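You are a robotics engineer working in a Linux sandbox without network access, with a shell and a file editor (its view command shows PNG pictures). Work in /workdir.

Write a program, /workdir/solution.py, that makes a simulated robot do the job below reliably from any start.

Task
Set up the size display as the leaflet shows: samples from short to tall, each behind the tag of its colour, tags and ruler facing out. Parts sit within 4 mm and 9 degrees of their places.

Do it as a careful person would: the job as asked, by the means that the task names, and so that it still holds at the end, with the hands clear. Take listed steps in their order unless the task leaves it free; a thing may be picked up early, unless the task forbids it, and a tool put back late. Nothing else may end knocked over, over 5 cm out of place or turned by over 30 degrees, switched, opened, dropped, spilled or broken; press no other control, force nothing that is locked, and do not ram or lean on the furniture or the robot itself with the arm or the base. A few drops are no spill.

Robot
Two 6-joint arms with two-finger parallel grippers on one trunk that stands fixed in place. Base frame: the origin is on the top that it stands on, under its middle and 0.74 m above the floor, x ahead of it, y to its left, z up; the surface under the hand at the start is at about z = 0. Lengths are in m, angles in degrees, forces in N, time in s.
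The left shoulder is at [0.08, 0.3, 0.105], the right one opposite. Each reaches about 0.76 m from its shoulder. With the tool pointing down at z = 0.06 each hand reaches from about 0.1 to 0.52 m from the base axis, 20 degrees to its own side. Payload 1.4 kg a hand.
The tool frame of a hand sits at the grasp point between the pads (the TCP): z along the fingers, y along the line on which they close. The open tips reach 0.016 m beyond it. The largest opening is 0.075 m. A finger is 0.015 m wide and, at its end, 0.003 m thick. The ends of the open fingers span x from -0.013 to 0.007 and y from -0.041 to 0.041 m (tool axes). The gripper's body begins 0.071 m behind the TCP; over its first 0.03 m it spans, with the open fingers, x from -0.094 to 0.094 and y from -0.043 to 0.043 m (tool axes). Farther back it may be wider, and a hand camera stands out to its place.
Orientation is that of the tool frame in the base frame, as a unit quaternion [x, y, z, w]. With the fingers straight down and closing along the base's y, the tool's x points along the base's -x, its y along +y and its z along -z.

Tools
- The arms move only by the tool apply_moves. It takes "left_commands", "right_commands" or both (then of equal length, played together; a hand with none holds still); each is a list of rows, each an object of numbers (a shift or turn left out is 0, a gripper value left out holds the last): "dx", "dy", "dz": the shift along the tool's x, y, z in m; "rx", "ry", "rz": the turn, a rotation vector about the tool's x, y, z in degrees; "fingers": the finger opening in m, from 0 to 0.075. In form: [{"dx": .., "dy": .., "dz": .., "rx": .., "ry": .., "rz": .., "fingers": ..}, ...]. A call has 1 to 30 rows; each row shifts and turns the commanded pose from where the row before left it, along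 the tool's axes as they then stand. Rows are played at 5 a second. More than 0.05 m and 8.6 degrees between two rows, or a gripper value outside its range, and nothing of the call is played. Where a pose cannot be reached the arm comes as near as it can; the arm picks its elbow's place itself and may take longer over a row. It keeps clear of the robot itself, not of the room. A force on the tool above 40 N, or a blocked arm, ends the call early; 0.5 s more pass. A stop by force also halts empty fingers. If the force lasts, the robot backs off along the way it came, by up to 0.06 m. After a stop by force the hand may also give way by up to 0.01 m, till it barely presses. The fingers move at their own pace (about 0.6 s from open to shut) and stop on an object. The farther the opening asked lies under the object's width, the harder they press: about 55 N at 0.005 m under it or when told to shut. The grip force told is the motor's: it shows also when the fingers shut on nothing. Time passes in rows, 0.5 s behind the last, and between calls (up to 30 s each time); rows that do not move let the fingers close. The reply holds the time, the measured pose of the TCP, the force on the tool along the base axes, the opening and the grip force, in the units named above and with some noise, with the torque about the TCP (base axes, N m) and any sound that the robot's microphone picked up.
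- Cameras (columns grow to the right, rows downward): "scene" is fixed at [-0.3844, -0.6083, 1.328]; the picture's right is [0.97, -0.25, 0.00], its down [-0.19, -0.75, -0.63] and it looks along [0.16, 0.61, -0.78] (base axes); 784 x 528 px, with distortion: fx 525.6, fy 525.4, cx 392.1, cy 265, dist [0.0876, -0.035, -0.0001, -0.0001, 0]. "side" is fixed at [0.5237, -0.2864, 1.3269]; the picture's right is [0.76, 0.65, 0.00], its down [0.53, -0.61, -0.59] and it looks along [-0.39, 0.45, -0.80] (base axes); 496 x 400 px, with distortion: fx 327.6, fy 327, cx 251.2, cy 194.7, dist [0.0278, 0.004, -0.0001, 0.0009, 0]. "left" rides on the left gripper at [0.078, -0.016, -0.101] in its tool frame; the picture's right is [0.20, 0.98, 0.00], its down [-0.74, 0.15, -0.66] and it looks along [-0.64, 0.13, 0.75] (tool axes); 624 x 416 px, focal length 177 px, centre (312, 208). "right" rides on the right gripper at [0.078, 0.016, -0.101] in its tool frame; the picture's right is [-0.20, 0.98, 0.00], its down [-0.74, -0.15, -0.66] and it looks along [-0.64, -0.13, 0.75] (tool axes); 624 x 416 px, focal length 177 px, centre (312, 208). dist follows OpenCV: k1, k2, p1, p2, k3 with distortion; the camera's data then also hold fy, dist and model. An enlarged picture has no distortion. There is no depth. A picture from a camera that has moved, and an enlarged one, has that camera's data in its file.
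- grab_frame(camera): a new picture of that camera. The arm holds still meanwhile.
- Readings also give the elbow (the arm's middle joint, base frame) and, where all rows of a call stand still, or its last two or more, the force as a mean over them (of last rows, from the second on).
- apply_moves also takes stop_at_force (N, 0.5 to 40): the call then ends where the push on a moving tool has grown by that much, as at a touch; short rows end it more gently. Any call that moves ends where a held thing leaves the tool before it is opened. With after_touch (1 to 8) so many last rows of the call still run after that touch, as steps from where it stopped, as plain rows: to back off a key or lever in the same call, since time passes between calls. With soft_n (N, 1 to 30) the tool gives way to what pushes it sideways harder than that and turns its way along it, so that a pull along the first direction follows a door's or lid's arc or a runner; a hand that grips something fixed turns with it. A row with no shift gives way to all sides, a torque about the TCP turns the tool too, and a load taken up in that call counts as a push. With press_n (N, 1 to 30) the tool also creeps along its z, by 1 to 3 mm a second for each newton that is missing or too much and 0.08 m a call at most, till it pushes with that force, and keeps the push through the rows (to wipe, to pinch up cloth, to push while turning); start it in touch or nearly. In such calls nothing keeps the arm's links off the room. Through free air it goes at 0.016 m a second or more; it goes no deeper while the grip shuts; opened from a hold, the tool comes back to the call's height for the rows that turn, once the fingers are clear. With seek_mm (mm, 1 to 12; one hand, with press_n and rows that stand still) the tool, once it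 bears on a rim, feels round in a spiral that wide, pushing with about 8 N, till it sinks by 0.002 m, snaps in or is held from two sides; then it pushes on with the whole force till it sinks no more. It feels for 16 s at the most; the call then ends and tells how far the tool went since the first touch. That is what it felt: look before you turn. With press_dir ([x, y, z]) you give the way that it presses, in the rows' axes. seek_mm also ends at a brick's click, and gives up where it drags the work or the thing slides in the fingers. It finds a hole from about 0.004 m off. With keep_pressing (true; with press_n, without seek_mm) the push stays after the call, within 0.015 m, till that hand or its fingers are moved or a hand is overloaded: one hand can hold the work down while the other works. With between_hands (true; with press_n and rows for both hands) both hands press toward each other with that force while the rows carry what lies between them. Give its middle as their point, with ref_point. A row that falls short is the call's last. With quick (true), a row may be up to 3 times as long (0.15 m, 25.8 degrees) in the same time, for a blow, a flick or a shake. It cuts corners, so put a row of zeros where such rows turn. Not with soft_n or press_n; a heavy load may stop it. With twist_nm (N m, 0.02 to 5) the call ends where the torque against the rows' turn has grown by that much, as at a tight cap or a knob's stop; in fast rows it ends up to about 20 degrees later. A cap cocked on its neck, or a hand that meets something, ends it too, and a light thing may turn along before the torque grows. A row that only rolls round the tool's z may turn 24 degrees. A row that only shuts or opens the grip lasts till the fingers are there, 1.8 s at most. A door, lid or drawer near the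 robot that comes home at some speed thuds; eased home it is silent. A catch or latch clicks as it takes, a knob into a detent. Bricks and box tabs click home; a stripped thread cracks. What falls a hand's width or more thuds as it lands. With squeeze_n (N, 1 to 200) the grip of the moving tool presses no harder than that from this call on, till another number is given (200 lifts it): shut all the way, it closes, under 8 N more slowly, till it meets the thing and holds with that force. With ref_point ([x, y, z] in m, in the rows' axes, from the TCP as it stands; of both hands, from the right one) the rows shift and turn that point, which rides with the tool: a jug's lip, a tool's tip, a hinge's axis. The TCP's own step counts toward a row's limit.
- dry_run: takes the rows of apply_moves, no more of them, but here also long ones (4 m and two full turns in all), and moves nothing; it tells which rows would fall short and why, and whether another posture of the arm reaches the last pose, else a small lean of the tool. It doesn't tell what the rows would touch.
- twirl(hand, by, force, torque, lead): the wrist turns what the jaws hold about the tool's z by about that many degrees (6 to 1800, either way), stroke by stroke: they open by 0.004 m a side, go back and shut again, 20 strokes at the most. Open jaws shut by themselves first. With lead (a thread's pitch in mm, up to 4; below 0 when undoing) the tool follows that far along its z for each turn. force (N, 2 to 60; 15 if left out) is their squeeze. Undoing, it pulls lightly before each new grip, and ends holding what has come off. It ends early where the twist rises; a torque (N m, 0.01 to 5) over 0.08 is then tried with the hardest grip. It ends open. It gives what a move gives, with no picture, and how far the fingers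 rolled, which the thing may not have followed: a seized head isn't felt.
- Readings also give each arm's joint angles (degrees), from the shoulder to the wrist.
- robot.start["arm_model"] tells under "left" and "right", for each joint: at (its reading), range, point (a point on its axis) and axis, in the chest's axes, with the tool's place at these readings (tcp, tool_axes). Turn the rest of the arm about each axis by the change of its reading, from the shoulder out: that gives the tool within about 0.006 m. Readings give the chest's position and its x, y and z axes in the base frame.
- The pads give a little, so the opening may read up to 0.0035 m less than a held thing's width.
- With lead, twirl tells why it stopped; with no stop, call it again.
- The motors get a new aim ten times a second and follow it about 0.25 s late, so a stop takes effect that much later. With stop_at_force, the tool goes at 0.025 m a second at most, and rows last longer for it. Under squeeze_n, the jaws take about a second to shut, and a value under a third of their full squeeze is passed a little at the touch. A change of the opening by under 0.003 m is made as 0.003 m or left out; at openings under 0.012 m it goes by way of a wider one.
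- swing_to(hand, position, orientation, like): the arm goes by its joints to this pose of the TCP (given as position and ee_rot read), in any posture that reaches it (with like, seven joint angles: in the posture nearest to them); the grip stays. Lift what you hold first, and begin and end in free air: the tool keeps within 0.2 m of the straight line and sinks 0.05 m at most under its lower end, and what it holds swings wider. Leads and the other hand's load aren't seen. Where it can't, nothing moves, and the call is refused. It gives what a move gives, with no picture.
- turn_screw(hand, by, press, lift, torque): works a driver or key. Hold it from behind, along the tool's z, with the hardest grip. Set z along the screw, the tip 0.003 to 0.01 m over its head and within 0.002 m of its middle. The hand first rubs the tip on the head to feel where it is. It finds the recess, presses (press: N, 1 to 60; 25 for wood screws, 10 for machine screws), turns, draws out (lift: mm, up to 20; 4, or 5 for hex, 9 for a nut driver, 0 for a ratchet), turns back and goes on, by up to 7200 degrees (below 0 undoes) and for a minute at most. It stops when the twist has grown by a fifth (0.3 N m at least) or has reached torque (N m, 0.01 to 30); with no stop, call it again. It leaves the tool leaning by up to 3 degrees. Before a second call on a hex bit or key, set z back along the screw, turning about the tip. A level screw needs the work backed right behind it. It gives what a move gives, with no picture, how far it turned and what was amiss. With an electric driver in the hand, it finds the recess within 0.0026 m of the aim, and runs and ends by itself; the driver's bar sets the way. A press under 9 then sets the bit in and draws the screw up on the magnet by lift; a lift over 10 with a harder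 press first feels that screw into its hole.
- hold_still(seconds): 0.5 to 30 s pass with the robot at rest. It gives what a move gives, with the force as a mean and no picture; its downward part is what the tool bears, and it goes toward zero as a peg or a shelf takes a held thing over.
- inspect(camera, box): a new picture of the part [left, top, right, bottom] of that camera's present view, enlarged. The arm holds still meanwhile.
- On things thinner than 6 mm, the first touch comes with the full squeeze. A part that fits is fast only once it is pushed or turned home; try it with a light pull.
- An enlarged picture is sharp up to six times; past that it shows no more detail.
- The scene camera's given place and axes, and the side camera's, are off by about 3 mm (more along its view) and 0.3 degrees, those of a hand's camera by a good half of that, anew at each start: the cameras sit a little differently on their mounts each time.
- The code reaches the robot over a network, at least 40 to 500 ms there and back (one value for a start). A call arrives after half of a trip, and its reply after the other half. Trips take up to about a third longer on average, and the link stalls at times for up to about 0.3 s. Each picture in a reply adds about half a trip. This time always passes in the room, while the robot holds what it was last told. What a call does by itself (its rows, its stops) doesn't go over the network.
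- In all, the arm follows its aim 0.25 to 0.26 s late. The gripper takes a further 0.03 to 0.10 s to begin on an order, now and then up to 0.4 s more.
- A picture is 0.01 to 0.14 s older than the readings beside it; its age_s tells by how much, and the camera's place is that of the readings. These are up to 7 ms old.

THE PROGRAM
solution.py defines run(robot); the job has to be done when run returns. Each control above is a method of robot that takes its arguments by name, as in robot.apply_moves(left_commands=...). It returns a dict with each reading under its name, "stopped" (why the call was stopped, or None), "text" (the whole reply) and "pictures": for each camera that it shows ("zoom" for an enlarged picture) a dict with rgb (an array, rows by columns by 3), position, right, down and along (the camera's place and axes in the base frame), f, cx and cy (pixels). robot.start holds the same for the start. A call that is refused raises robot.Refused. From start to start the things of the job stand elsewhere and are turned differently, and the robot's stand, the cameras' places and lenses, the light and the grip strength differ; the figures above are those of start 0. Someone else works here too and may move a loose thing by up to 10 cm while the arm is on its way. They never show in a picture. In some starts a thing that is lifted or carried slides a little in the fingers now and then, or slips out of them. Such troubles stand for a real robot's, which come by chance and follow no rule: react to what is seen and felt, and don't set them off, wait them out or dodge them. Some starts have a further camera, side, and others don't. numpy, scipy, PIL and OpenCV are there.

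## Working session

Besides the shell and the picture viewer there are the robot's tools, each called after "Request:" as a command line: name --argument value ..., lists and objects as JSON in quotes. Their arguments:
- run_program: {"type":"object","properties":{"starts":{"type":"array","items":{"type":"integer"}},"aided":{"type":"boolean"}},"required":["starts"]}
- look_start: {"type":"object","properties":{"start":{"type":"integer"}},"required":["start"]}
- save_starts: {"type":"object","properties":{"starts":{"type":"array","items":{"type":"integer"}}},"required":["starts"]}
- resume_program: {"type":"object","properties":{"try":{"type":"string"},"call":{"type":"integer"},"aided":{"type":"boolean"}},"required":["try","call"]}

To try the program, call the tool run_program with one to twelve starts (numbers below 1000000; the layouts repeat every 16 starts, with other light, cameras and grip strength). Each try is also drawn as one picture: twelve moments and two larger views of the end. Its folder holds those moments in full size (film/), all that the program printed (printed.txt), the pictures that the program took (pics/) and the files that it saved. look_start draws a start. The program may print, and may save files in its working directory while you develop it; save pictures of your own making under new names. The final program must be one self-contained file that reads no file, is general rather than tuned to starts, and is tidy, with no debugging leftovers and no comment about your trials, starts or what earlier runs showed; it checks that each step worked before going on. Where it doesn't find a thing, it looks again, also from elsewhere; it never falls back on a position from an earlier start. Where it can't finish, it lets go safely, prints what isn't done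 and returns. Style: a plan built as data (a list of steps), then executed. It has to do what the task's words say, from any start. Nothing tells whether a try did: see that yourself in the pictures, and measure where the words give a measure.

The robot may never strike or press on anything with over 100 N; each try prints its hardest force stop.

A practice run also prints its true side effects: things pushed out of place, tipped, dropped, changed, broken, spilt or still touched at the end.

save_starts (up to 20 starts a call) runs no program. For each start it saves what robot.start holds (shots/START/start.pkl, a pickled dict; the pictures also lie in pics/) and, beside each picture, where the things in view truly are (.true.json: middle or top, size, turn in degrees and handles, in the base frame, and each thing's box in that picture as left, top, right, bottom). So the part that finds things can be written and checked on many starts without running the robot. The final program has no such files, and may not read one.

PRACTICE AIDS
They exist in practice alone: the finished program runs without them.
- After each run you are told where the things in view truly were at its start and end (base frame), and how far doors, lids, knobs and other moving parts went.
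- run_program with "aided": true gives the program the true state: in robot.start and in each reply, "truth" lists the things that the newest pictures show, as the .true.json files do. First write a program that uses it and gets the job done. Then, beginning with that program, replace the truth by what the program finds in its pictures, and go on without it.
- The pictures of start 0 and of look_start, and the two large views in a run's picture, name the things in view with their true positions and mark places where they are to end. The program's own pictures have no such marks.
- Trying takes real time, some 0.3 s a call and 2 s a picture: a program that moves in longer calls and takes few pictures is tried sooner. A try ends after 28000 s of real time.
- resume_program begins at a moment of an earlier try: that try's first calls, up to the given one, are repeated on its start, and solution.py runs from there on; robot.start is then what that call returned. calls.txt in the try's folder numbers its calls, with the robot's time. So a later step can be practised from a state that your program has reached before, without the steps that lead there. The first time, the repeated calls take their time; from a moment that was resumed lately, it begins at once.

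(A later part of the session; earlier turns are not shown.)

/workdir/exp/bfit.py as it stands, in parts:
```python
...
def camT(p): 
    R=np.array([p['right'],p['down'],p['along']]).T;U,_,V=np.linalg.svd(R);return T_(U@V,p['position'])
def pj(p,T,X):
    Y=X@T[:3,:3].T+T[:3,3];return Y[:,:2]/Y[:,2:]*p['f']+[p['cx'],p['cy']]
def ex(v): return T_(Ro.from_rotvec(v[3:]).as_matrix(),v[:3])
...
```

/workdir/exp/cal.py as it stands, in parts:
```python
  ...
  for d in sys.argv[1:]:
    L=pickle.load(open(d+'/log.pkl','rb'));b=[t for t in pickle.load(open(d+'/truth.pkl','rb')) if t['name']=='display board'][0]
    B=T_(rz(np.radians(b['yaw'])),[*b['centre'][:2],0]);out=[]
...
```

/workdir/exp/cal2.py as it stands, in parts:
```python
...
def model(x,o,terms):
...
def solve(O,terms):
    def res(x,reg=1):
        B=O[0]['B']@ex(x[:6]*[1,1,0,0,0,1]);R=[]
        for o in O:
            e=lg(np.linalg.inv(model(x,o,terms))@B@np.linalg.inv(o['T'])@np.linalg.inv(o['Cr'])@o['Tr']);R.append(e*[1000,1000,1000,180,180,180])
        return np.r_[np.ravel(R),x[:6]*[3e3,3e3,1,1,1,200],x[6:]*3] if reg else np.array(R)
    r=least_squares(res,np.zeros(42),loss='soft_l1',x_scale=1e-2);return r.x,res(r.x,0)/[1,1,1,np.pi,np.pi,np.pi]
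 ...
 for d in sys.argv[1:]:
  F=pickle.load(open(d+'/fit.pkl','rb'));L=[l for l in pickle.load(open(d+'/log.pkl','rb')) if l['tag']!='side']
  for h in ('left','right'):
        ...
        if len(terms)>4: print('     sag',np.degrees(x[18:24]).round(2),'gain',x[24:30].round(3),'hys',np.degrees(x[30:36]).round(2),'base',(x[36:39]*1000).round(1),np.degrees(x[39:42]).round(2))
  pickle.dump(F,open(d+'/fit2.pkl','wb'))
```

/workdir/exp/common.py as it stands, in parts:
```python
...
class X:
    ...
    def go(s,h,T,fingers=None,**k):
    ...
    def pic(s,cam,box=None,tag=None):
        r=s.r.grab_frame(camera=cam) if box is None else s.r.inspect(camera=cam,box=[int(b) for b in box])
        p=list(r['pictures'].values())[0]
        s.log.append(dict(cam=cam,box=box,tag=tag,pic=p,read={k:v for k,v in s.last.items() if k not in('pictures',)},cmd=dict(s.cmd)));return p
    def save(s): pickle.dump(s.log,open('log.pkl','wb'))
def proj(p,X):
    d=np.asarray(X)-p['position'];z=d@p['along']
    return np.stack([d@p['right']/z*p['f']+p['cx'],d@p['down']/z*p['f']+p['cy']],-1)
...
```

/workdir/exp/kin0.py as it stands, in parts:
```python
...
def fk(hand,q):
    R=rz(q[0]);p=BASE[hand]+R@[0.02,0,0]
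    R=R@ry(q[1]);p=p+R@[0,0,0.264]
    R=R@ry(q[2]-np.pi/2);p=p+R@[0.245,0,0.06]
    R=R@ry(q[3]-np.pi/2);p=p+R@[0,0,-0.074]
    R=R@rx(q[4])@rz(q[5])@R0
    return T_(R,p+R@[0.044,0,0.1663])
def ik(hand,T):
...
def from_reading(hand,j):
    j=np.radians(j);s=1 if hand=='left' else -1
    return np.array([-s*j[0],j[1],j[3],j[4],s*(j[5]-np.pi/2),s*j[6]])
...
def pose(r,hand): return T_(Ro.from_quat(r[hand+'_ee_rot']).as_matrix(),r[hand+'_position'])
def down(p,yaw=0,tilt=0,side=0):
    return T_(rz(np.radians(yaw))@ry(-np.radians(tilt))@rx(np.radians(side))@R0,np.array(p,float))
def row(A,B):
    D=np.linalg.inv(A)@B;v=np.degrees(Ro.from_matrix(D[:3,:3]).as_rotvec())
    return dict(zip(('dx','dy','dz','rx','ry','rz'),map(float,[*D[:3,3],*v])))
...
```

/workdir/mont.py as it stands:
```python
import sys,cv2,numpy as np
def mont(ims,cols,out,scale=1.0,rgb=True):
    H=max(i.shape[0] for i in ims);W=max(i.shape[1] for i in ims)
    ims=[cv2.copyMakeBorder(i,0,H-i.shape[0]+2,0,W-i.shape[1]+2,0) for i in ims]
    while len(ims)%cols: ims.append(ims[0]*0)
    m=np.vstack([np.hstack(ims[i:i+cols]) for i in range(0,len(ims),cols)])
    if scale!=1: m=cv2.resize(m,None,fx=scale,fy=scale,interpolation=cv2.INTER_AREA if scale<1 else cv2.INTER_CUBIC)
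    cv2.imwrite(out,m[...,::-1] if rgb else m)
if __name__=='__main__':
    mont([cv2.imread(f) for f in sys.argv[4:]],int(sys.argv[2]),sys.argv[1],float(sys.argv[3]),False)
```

View /workdir/tmp/a.png

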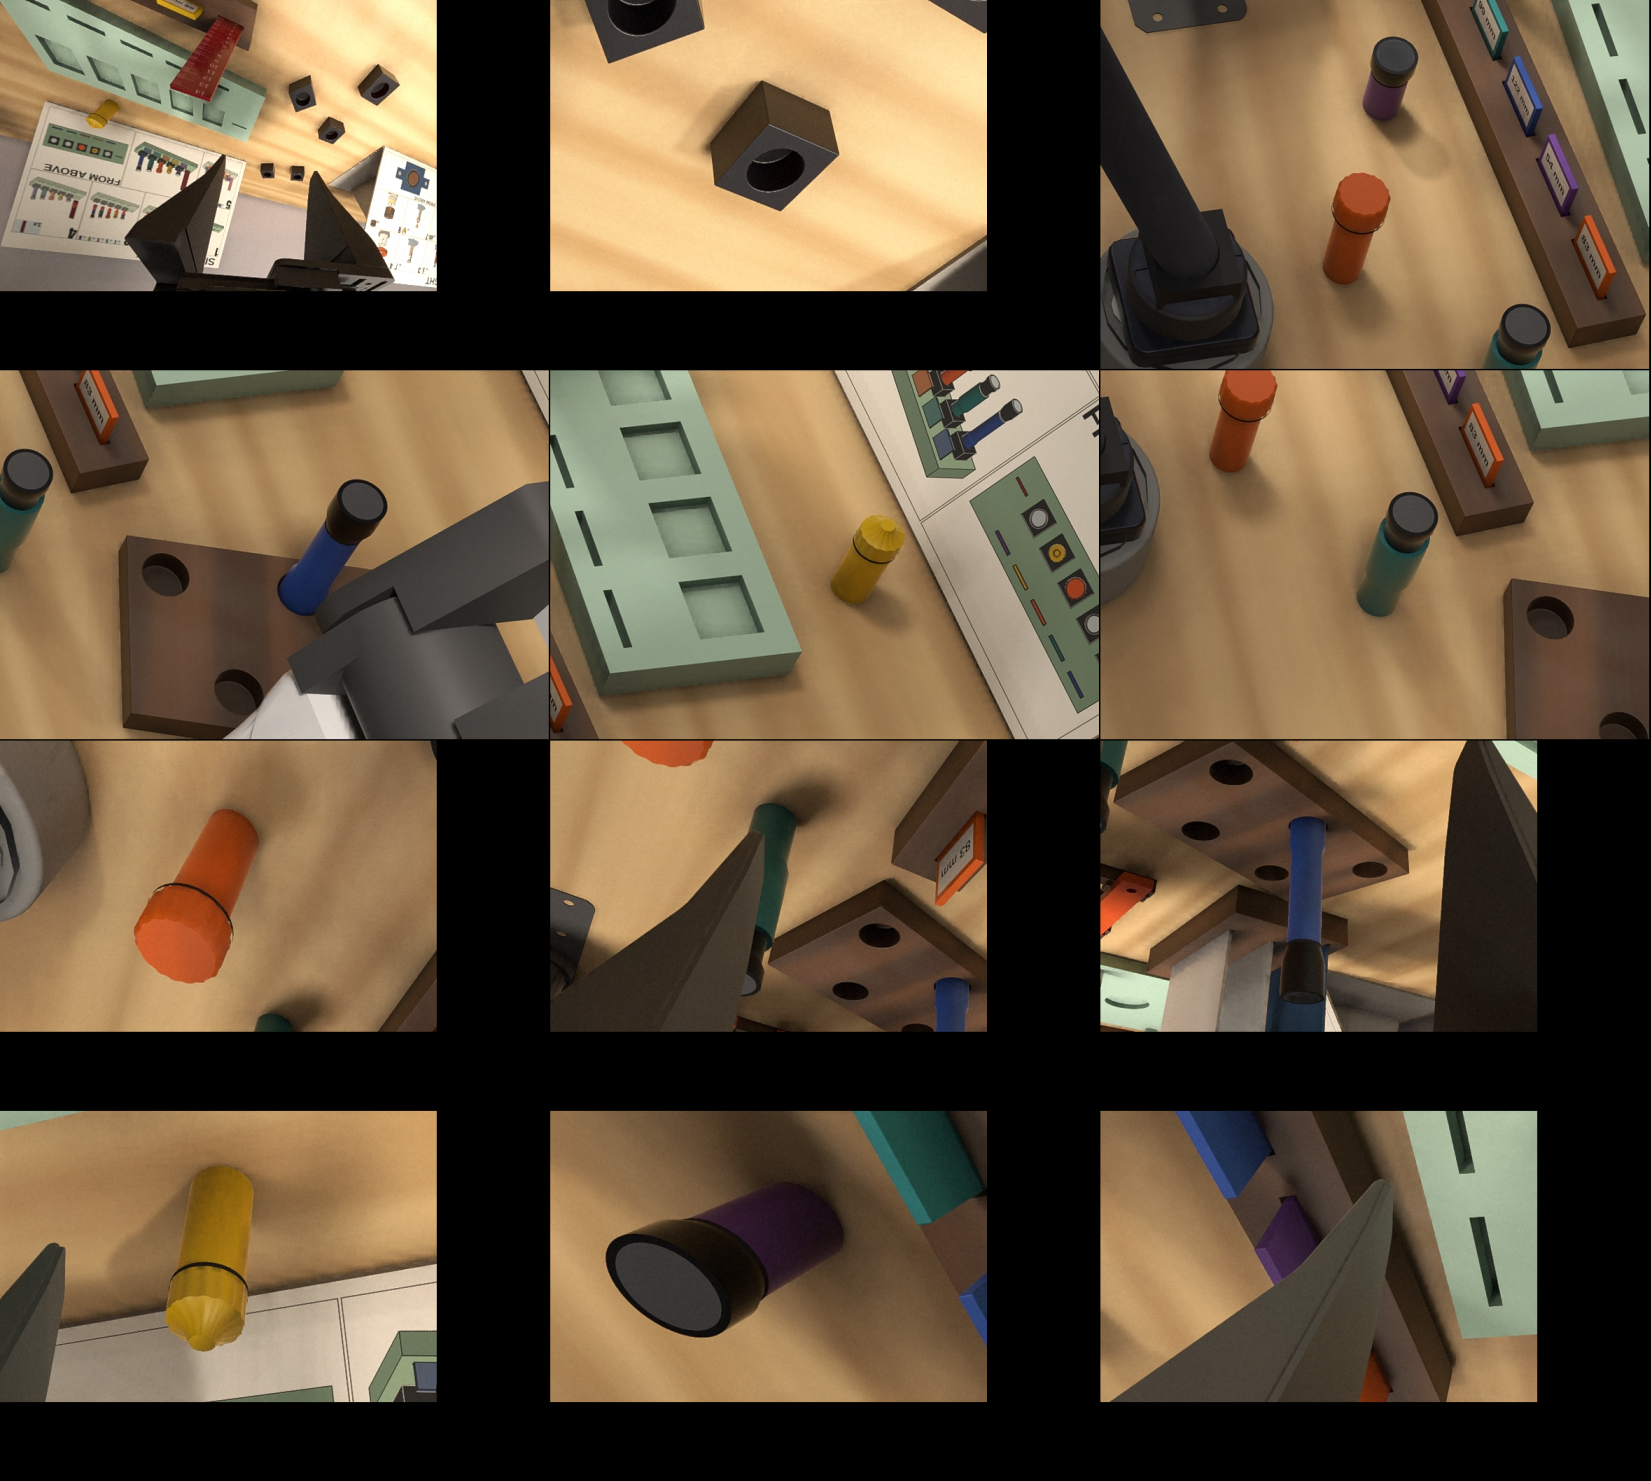

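```bash
cd /workdir; cat exp/kin0.py exp/common.py > solution.py; cat >> solution.py <<'E'
def run(robot):
    x=X(robot);h='left';truth=robot.start['truth']
    pickle.dump(truth,open('truth.pkl','wb'))
    x.go('right',down([.3,-.3,.26],0,35));x.go('right',down([.25,-.45,.26],-35,35))
    S=robot.start['pictures']['side']
    for t in truth:
        if t['name'] not in('size tag','plinth','display board'):
            u,v=proj(S,t['centre']);x.pic('side',[u-50,v-40,u+50,v+40],t['name'])
    x.save()
    x.go(h,down([.36,.2,.12],0,0))
    d=np.radians([.3,.8,.8,.6,.65,.6])
    def play(qs):
        Ts=[fk(h,x.cmd[h])]+[fk(h,q) for q in qs];x.cmd[h]=qs[-1]
        r=robot.apply_moves(left_commands=[row(a,b) for a,b in zip(Ts,Ts[1:])]);return r
    def dq(r,q): return np.degrees(from_reading(h,r[h+'_joint angles'])-q)
    def rep(tag,r,q):
        print(tag,((np.array(r[h+'_position'])-fk(h,q)[:3,3])*1000).round(1),dq(r,q).round(2),r[h+'_ft_force'])
    Q=ik(h,down([.36,.16,.08],0,0));sg=np.array([1,1,-1,1,-1,1])
    def centre():
        e=[]
        for s in (1,-1,1,-1):
            play([Q+s*sg*d*a for a in (1,2,3,3,2.5,2,1.5,1,.5,0,0)]);r=play([Q]);e.append(dq(r,Q))
        e=np.array(e);print('centre',e.mean(0).round(2),'band',((e[0]-e[1]+e[2]-e[3])/4*sg).round(2),'spread',(e[0]-e[2]).round(2),(e[1]-e[3]).round(2))
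    x.go(h,Q);centre();rng=np.random.default_rng(0)
    for mode in ('dither','dither2','dither3'):
      for k in range(6):
        p=np.array([.36,.16,.08])+rng.uniform(-.004,.004,3);q0=ik(h,down(p))
        if mode=='dither': r=play([q0+sg*d*a*(-1)**i for i,a in enumerate(np.linspace(2.4,1,12))]+[q0,q0])
        elif mode=='dither2': r=play([q0+sg*d*a*(-1)**(i//2) for i,a in enumerate(np.linspace(1.8,.8,16))]+[q0,q0])
        else: r=play([q0+sg*d*a*(-1)**i for i,a in enumerate(np.linspace(2.2,.8,27))]+[q0,q0])
        rep(mode,r,q0)
    centre()
    for k in range(5): x.go(h,down([.3,.2,.2],40,20));x.go(h,down([.33,.1,.2],-80,10));x.go(h,Q)
    centre()
    x.go(h,down([.36,.16,.14],0,0))
    r=robot.apply_moves(left_commands=[{'dz':-.03}]*4);print([k for k in r if k not in robot.start]);print([l for l in r['text'].split('\n') if 'reach' in l])
    for i in range(2): r=robot.apply_moves(left_commands=[{}]);print(r[h+'_position'],r[h+'_joint angles'])
    r=robot.apply_moves(left_commands=[{'dz':.03},{}]);print(r[h+'_position'],r[h+'_joint angles'])
    r=robot.swing_to(hand=h,position=[.36,.16,.08],orientation=[0,1,0,0]);x.cmd[h]=Q;rep('swing',r,Q);print(r['text'][:50]);centre()
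    for k in range(6):
        r=robot.apply_moves(left_commands=[{'dz':.004}]*(12 if k==0 else 1),**({'stop_at_force':3} if k==0 else {}));print(r['stopped'],r[h+'_position'],r[h+'_ft_force'],r[h+'_joint angles'],r[h+'_ee_rot'])
    r=robot.apply_moves(left_commands=[{'dz':-.02}]*3)
E
cat > exp/prof.py <<'E'
from bfit import *
from mont import mont
d=sys.argv[1];L=pickle.load(open(d+'/log.pkl','rb'));truth=pickle.load(open(d+'/truth.pkl','rb'));ims=[]
for l in L:
    t=[t for t in truth if t['name']==l['tag']][0];p=l['pic'];c=np.array([*t['centre'][:2],0]);v=c-p['position'];u=np.cross(v,[0,0,1]);u/=np.linalg.norm(u)
    if 'ruler' in t['name']: continue
    rs=np.arange(-.025,.025,.0002);zs=np.arange(.14,-.015,-.0002);Rr,Z=np.meshgrid(rs,zs)
    uv=pj(p,np.linalg.inv(camT(p)),c+Rr.reshape(-1,1)*u+Z.reshape(-1,1)*[0,0,1]).reshape(*Z.shape,2).astype(np.float32)-.5
    im=cv2.remap(p['rgb'],uv[...,0],uv[...,1],cv2.INTER_CUBIC);im=(255*(im/255.)**.6).astype(np.uint8)
    for z in np.arange(0,.14,.01): y=int((.14-z)/.0002);cv2.line(im,(0,y),(25,y),(255,0,0));cv2.line(im,(225,y),(250,y),(255,0,0));cv2.putText(im,'%d'%round(z*1000),(0,y-2),0,.4,(0,0,0))
    for r in np.arange(-.02,.021,.005): x=int((r+.025)/.0002);cv2.line(im,(x,0),(x,20),(255,0,0));cv2.line(im,(x,755),(x,775),(255,0,0))
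    ims.append(im);print(t['name'],np.degrees(np.arctan2(-v[2],np.hypot(*v[:2]))))
mont(ims,5,'/workdir/tmp/a.png')
E
```

```text
(no output)
```

Request:
run_program --starts '[12]' --aided true

```text
start 12: the program ran to its end; ended at 192 s after 83 calls; force stops 0; side effects: none; picture: runs/008_start12/film.png
truly, at the start (base frame, m): display board middle [0.33, 0.052, 0.014], turned -83.0 degrees; short ruler middle [0.209, 0.182, 0.087], turned -90.0 degrees; plinth middle [0.458, 0.277, 0.014], turned -162.0 degrees; key light middle [0.496, -0.254, 0.027], turned 88.0 degrees; size tag middle [0.207, -0.027, 0.032], turned -90.0 degrees; plinth middle [0.318, 0.31, 0.014], turned -147.0 degrees; pill capsule middle [0.142, -0.065, 0.034], turned 112.0 degrees; size tag middle [0.207, 0.132, 0.032], turned -90.0 degrees; plinth middle [0.091, 0.067, 0.014], turned 64.0 degrees; match case middle [0.087, -0.055, 0.042], turned -2.0 degrees; size tag middle [0.207, -0.08, 0.032], turned -90.0 degrees; plinth middle [0.156, 0.294, 0.014], turned 72.0 degrees; monocular middle [0.173, -0.207, 0.05], turned 13.0 degrees; size tag middle [0.207, 0.079, 0.032], turned -90.0 degrees; plinth middle [0.282, 0.415, 0.014], turned 13.0 degrees; penlight middle [0.305, -0.195, 0.066], turned -90.0 degrees
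truly, at the end (base frame, m): display board middle [0.33, 0.052, 0.014], turned -83.0 degrees; short ruler middle [0.209, 0.182, 0.087], turned -90.0 degrees; plinth middle [0.458, 0.277, 0.014], turned -162.0 degrees; key light middle [0.496, -0.254, 0.027], turned 88.0 degrees; size tag middle [0.207, -0.027, 0.032], turned -90.0 degrees; plinth middle [0.318, 0.31, 0.014], turned -147.0 degrees; pill capsule middle [0.142, -0.065, 0.034], turned 112.0 degrees; size tag middle [0.207, 0.132, 0.032], turned -90.0 degrees; plinth middle [0.091, 0.067, 0.014], turned 64.0 degrees; match case middle [0.087, -0.055, 0.042], turned -2.0 degrees; size tag middle [0.207, -0.08, 0.032], turned -90.0 degrees; plinth middle [0.156, 0.294, 0.014], turned 72.0 degrees; monocular middle [0.173, -0.207, 0.05], turned 13.0 degrees; size tag middle [0.207, 0.079, 0.032], turned -90.0 degrees; plinth middle [0.282, 0.415, 0.014], turned 13.0 degrees; penlight middle [0.305, -0.195, 0.066], turned -90.0 degrees
4 -1.7] [ 0.07  0.24  0.12 -0.26 -0.2   0.13] [2.9, -0.3, 0.1]
dither3 [-0.1  0.3 -2.1] [ 0.06  0.23  0.12 -0.15  0.    0.14] [0.6, 0.3, 0.4]
dither3 [-0.1 -0.2 -1.9] [ 0.03  0.24  0.02 -0.06 -0.1   0.17] [-0.8, 0.1, -0.2]
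centre [ 0.07  0.43 -0.1  -0.08 -0.02  0.  ] band [0.22 0.87 0.45 0.32 0.47 0.5 ] spread [ 0.1 -0.3  0.6 -0.3  0.  -0.1] [ 0.  -0.4  0.6 -0.4  0.3  0.1]
unreach [0.33 0.1  0.2 ] [-0.6662  0.3109  1.1418  1.5582 -0.1161 -0.7224]
unreach [0.33 0.1  0.2 ] [-0.6662  0.3109  1.1418  1.5582 -0.1161 -0.7224]
unreach [0.33 0.1  0.2 ] [-0.6662  0.3109  1.1418  1.5582 -0.1161 -0.7224]
unreach [0.33 0.1  0.2 ] [-0.6662  0.3109  1.1418  1.5582 -0.1161 -0.7224]
unreach [0.33 0.1  0.2 ] [-0.6662  0.3109  1.1418  1.5582 -0.1161 -0.7224]
centre [ 0.15  0.7  -0.7   0.24 -0.15 -0.05] band [0.25 0.85 0.55 0.45 0.5  0.4 ] spread [-0.1  0.   0.  -0.2  0.3  0.2] [ 0.1  0.4 -0.2  0.2 -0.5 -0.2]
['left hand out of reach, approached as far as the arm can', "left joints allow a turn about the tool's z of"]
['left hand out of reach, approached as far as the arm can: row 1 (row 1: joint 4 at its end (1 is at the shoulder); short by 0.012 m and 0.0 degrees)']
[0.3619, 0.161, 0.1594] [22.2, 22.8, 0.0, 69.1, 87.3, 90.6, 21.7]
[0.3619, 0.161, 0.1594] [22.2, 22.8, 0.0, 69.0, 87.3, 90.6, 21.7]
[0.3623, 0.1604, 0.1286] [22.3, 22.7, 0.0, 76.4, 80.8, 90.6, 21.9]
swing [ 0.4  0.7 -0. ] [-0.15  0.25 -0.25  0.29  0.6  -0.25] [3.1, -0.9, 0.8]
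clock: 168.0
left_position: [0.3604, 0.1607, 0.08]
centre [ 0.02  0.28 -0.12  0.09  0.    0.03] band [0.27 0.83 0.43 0.35 0.45 0.57] spread [ 0.1 -0.1  0.4 -0.3 -0.1 -0.1] [ 0.   0.4 -0.5  0.3 -0.1  0.2]
stopped in row 12 (left hand): the force on the tool changed by as much as was asked; the commanded pose now lies on the row's line, as far along as the tool got [0.3607, 0.1599, 0.0461] [-0.6, -0.8, 0.0] [22.4, 23.4, 0.0, 94.3, 61.8, 90.5, 21.8] [0.005, 1.0, 0.003, 0.007]
None [0.361, 0.1596, 0.0459] [-0.3, -0.7, 0.8] [22.3, 23.4, 0.0, 94.3, 61.7, 90.4, 21.8] [0.005, 1.0, 0.001, 0.006]
None [0.361, 0.1595, 0.0456] [0.1, -1.0, 4.5] [22.3, 23.4, 0.0, 94.3, 61.6, 90.3, 21.8] [0.005, 1.0, 0.001, 0.007]
None [0.361, 0.1598, 0.0453] [2.2, -0.2, 7.5] [22.3, 23.4, 0.0, 94.4, 61.5, 90.3, 21.8] [0.004, 1.0, 0.0, 0.006]
None [0.3608, 0.1597, 0.0451] [2.3, 0.1, 8.9] [22.2, 23.4, 0.0, 94.5, 61.4, 90.1, 21.8] [0.004, 1.0, -0.002, 0.006]
None [0.3604, 0.1592, 0.0447] [2.7, 0.1, 12.6] [22.0, 23.4, 0.0, 94.6, 61.3, 89.4, 21.8] [0.003, 1.0, -0.007, 0.004]
```

```bash
cd /workdir; cat runs/008_start12/printed.txt; cd exp; python3 prof.py ../runs/008_start12
```

```text
centre [ 0.02  0.13  0.03 -0.03 -0.1   0.  ] band [0.22 0.92 0.57 0.52 0.55 0.45] spread [ 0.2  0.   0.  -0.2  0.1  0.2] [ 0.1 -0.3  0.3 -0.3 -0.3  0. ]
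dither [1.3 0.2 0.1] [-0.06  0.17 -0.21 -0.06  0.3  -0.04] [1.2, 0.1, 0.3]
dither [ 0.7 -0.  -1.6] [ 0.01  0.35 -0.12 -0.03  0.1  -0.01] [-0.4, 0.3, -1.2]
dither [ 0.7 -0.3 -0.4] [ 0.03  0.34 -0.35  0.11 -0.1  -0.23] [-0.1, -0.3, 0.2]
dither [0.1 0.5 0.4] [ 0.09  0.03 -0.19  0.25  0.1  -0.19] [0.9, -0.7, -0.6]
dither [-0.6  0.2 -0.9] [-0.09  0.18 -0.    0.12  0.1  -0.01] [-1.4, 0.0, 0.6]
dither [ 0.1  0.5 -1.4] [-0.02  0.24  0.02 -0.07  0.2  -0.08] [0.3, 0.9, -0.6]
dither2 [ 0.2  0.4 -1.1] [ 0.03  0.23 -0.06  0.03  0.1  -0.03] [0.8, 0.4, -0.2]
dither2 [ 0.3 -0.3 -1.2] [-0.08  0.12  0.05 -0.17  0.1  -0.02] [-0.2, -0.4, -1.2]
dither2 [ 0.8  0.2 -1. ] [ 0.12  0.28 -0.09  0.01  0.   -0.12] [-0.7, 0.3, -0.1]
dither2 [ 0.2  0.9 -0.8] [ 0.01  0.01  0.24 -0.15  0.1  -0.31] [-0.1, 0.8, -0.3]
dither2 [-0.8  0.2 -2.6] [-0.02  0.19  0.34 -0.23  0.    0.02] [-0.9, 0.6, -0.1]
dither2 [ 0.1  1.1 -2.8] [ 0.11  0.26  0.35 -0.32  0.   -0.11] [-0.9, 0.2, 0.0]
dither3 [ 0.9 -0.4 -1.1] [ 0.11  0.22  0.03 -0.15 -0.2   0.09] [1.3, 0.1, 0.7]
dither3 [ 0.5  0.7 -1. ] [ 0.13  0.2  -0.02 -0.08  0.   -0.03] [1.3, 0.6, 1.7]
dither3 [-0.1  0.1 -1.6] [ 0.09  0.17  0.16 -0.22 -0.1   0.11] [-0.1, 0.1, 1.0]
dither3 [ 0.6 -0.4 -1.7] [ 0.07  0.24  0.12 -0.26 -0.2   0.13] [2.9, -0.3, 0.1]
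dither3 [-0.1  0.3 -2.1] [ 0.06  0.23  0.12 -0.15  0.    0.14] [0.6, 0.3, 0.4]
dither3 [-0.1 -0.2 -1.9] [ 0.03  0.24  0.02 -0.06 -0.1   0.17] [-0.8, 0.1, -0.2]
centre [ 0.07  0.43 -0.1  -0.08 -0.02  0.  ] band [0.22 0.87 0.45 0.32 0.47 0.5 ] spread [ 0.1 -0.3  0.6 -0.3  0.  -0.1] [ 0.  -0.4  0.6 -0.4  0.3  0.1]
unreach [0.33 0.1  0.2 ] [-0.6662  0.3109  1.1418  1.5582 -0.1161 -0.7224]
unreach [0.33 0.1  0.2 ] [-0.6662  0.3109  1.1418  1.5582 -0.1161 -0.7224]
unreach [0.33 0.1  0.2 ] [-0.6662  0.3109  1.1418  1.5582 -0.1161 -0.7224]
unreach [0.33 0.1  0.2 ] [-0.6662  0.3109  1.1418  1.5582 -0.1161 -0.7224]
unreach [0.33 0.1  0.2 ] [-0.6662  0.3109  1.1418  1.5582 -0.1161 -0.7224]
centre [ 0.15  0.7  -0.7   0.24 -0.15 -0.05] band [0.25 0.85 0.55 0.45 0.5  0.4 ] spread [-0.1  0.   0.  -0.2  0.3  0.2] [ 0.1  0.4 -0.2  0.2 -0.5 -0.2]
['left hand out of reach, approached as far as the arm can', "left joints allow a turn about the tool's z of"]
['left hand out of reach, approached as far as the arm can: row 1 (row 1: joint 4 at its end (1 is at the shoulder); short by 0.012 m and 0.0 degrees)']
[0.3619, 0.161, 0.1594] [22.2, 22.8, 0.0, 69.1, 87.3, 90.6, 21.7]
[0.3619, 0.161, 0.1594] [22.2, 22.8, 0.0, 69.0, 87.3, 90.6, 21.7]
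[0.3623, 0.1604, 0.1286] [22.3, 22.7, 0.0, 76.4, 80.8, 90.6, 21.9]
swing [ 0.4  0.7 -0. ] [-0.15  0.25 -0.25  0.29  0.6  -0.25] [3.1, -0.9, 0.8]
clock: 168.0
left_position: [0.3604, 0.1607, 0.08]
centre [ 0.02  0.28 -0.12  0.09  0.    0.03] band [0.27 0.83 0.43 0.35 0.45 0.57] spread [ 0.1 -0.1  0.4 -0.3 -0.1 -0.1] [ 0.   0.4 -0.5  0.3 -0.1  0.2]
stopped in row 12 (left hand): the force on the tool changed by as much as was asked; the commanded pose now lies on the row's line, as far along as the tool got [0.3607, 0.1599, 0.0461] [-0.6, -0.8, 0.0] [22.4, 23.4, 0.0, 94.3, 61.8, 90.5, 21.8] [0.005, 1.0, 0.003, 0.007]
None [0.361, 0.1596, 0.0459] [-0.3, -0.7, 0.8] [22.3, 23.4, 0.0, 94.3, 61.7, 90.4, 21.8] [0.005, 1.0, 0.001, 0.006]
None [0.361, 0.1595, 0.0456] [0.1, -1.0, 4.5] [22.3, 23.4, 0.0, 94.3, 61.6, 90.3, 21.8] [0.005, 1.0, 0.001, 0.007]
None [0.361, 0.1598, 0.0453] [2.2, -0.2, 7.5] [22.3, 23.4, 0.0, 94.4, 61.5, 90.3, 21.8] [0.004, 1.0, 0.0, 0.006]
None [0.3608, 0.1597, 0.0451] [2.3, 0.1, 8.9] [22.2, 23.4, 0.0, 94.5, 61.4, 90.1, 21.8] [0.004, 1.0, -0.002, 0.006]
None [0.3604, 0.1592, 0.0447] [2.7, 0.1, 12.6] [22.0, 23.4, 0.0, 94.6, 61.3, 89.4, 21.8] [0.003, 1.0, -0.007, 0.004]
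key light 32.526574191780526
pill capsule 26.1682313072855
match case 25.546361462954167
monocular 30.48764592601057
penlight 30.822291875469805
```

View /workdir/tmp/a.png

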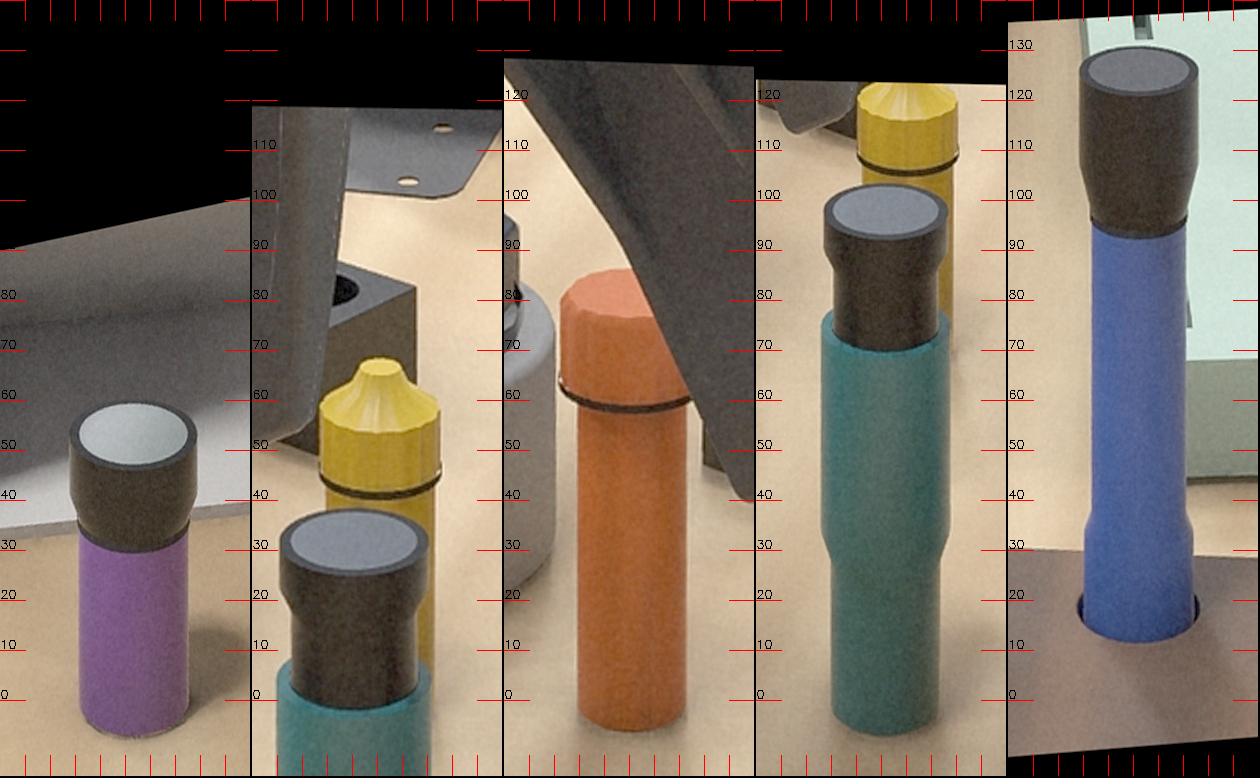

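```bash
cd /workdir
cat > exp/gside.py <<'E'
from cal2 import *
d='../runs/006_start18';F=pickle.load(open(d+'/fit2.pkl','rb'));L=pickle.load(open(d+'/log.pkl','rb'));l=L[-1];T={}
for h in('left','right'):
    O=[o for o in F if o['h']==h and o['med']<.2 and o['n']>170];terms=('tool','sag','base');x,R=solve(O,terms)
    o=dict(h=h,q=from_reading(h,l['read'][h+'_joint angles']),Tr=pose(l['read'],h),cmd=l['cmd'][h])
    T[h]=np.linalg.inv(O[0]['B']@ex(x[:6]*[1,1,0,0,0,1]))@model(x,o,terms);Tr=o['Tr']
p=l['pic'];C=T['right']@np.linalg.inv(Tr)@camT(p);A=np.linalg.inv(C)@T['left'];print(np.linalg.inv(A)[:3,3])
p=L[-2]['pic'] if 0 else p
xs=np.arange(-.11,.11,.0003);zs=np.arange(-.15,.03,.0003);X,Z=np.meshgrid(xs,zs)
uv=pj(p,A,np.c_[X.ravel(),np.full(X.size,-.02),Z.ravel()]).reshape(*X.shape,2).astype(np.float32)
im=cv2.remap(p['rgb'],uv[...,0],uv[...,1],cv2.INTER_CUBIC);im=(255*(im/255.)**.5).astype(np.uint8)
for x in np.arange(-.1,.11,.02): cv2.putText(im,'%d'%round(x*1000),(int((x+.11)/.0003),15),0,.4,(255,0,0));cv2.line(im,(int((x+.11)/.0003),0),(int((x+.11)/.0003),600),(255,0,0),1)
for y in np.arange(-.14,.03,.02): cv2.putText(im,'%d'%round(y*1000),(0,int((y+.15)/.0003)),0,.4,(255,0,0));cv2.line(im,(0,int((y+.15)/.0003)),(1400,int((y+.15)/.0003)),(255,0,0),1)
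from mont import mont
mont([im,(255*(L[-2]['pic']['rgb']/255.)**.5).astype(np.uint8)],2,'/workdir/tmp/a.png')
E
cd exp; python3 gside.py
```

```text
[ 0.0261 -0.2867 -0.0522]
```

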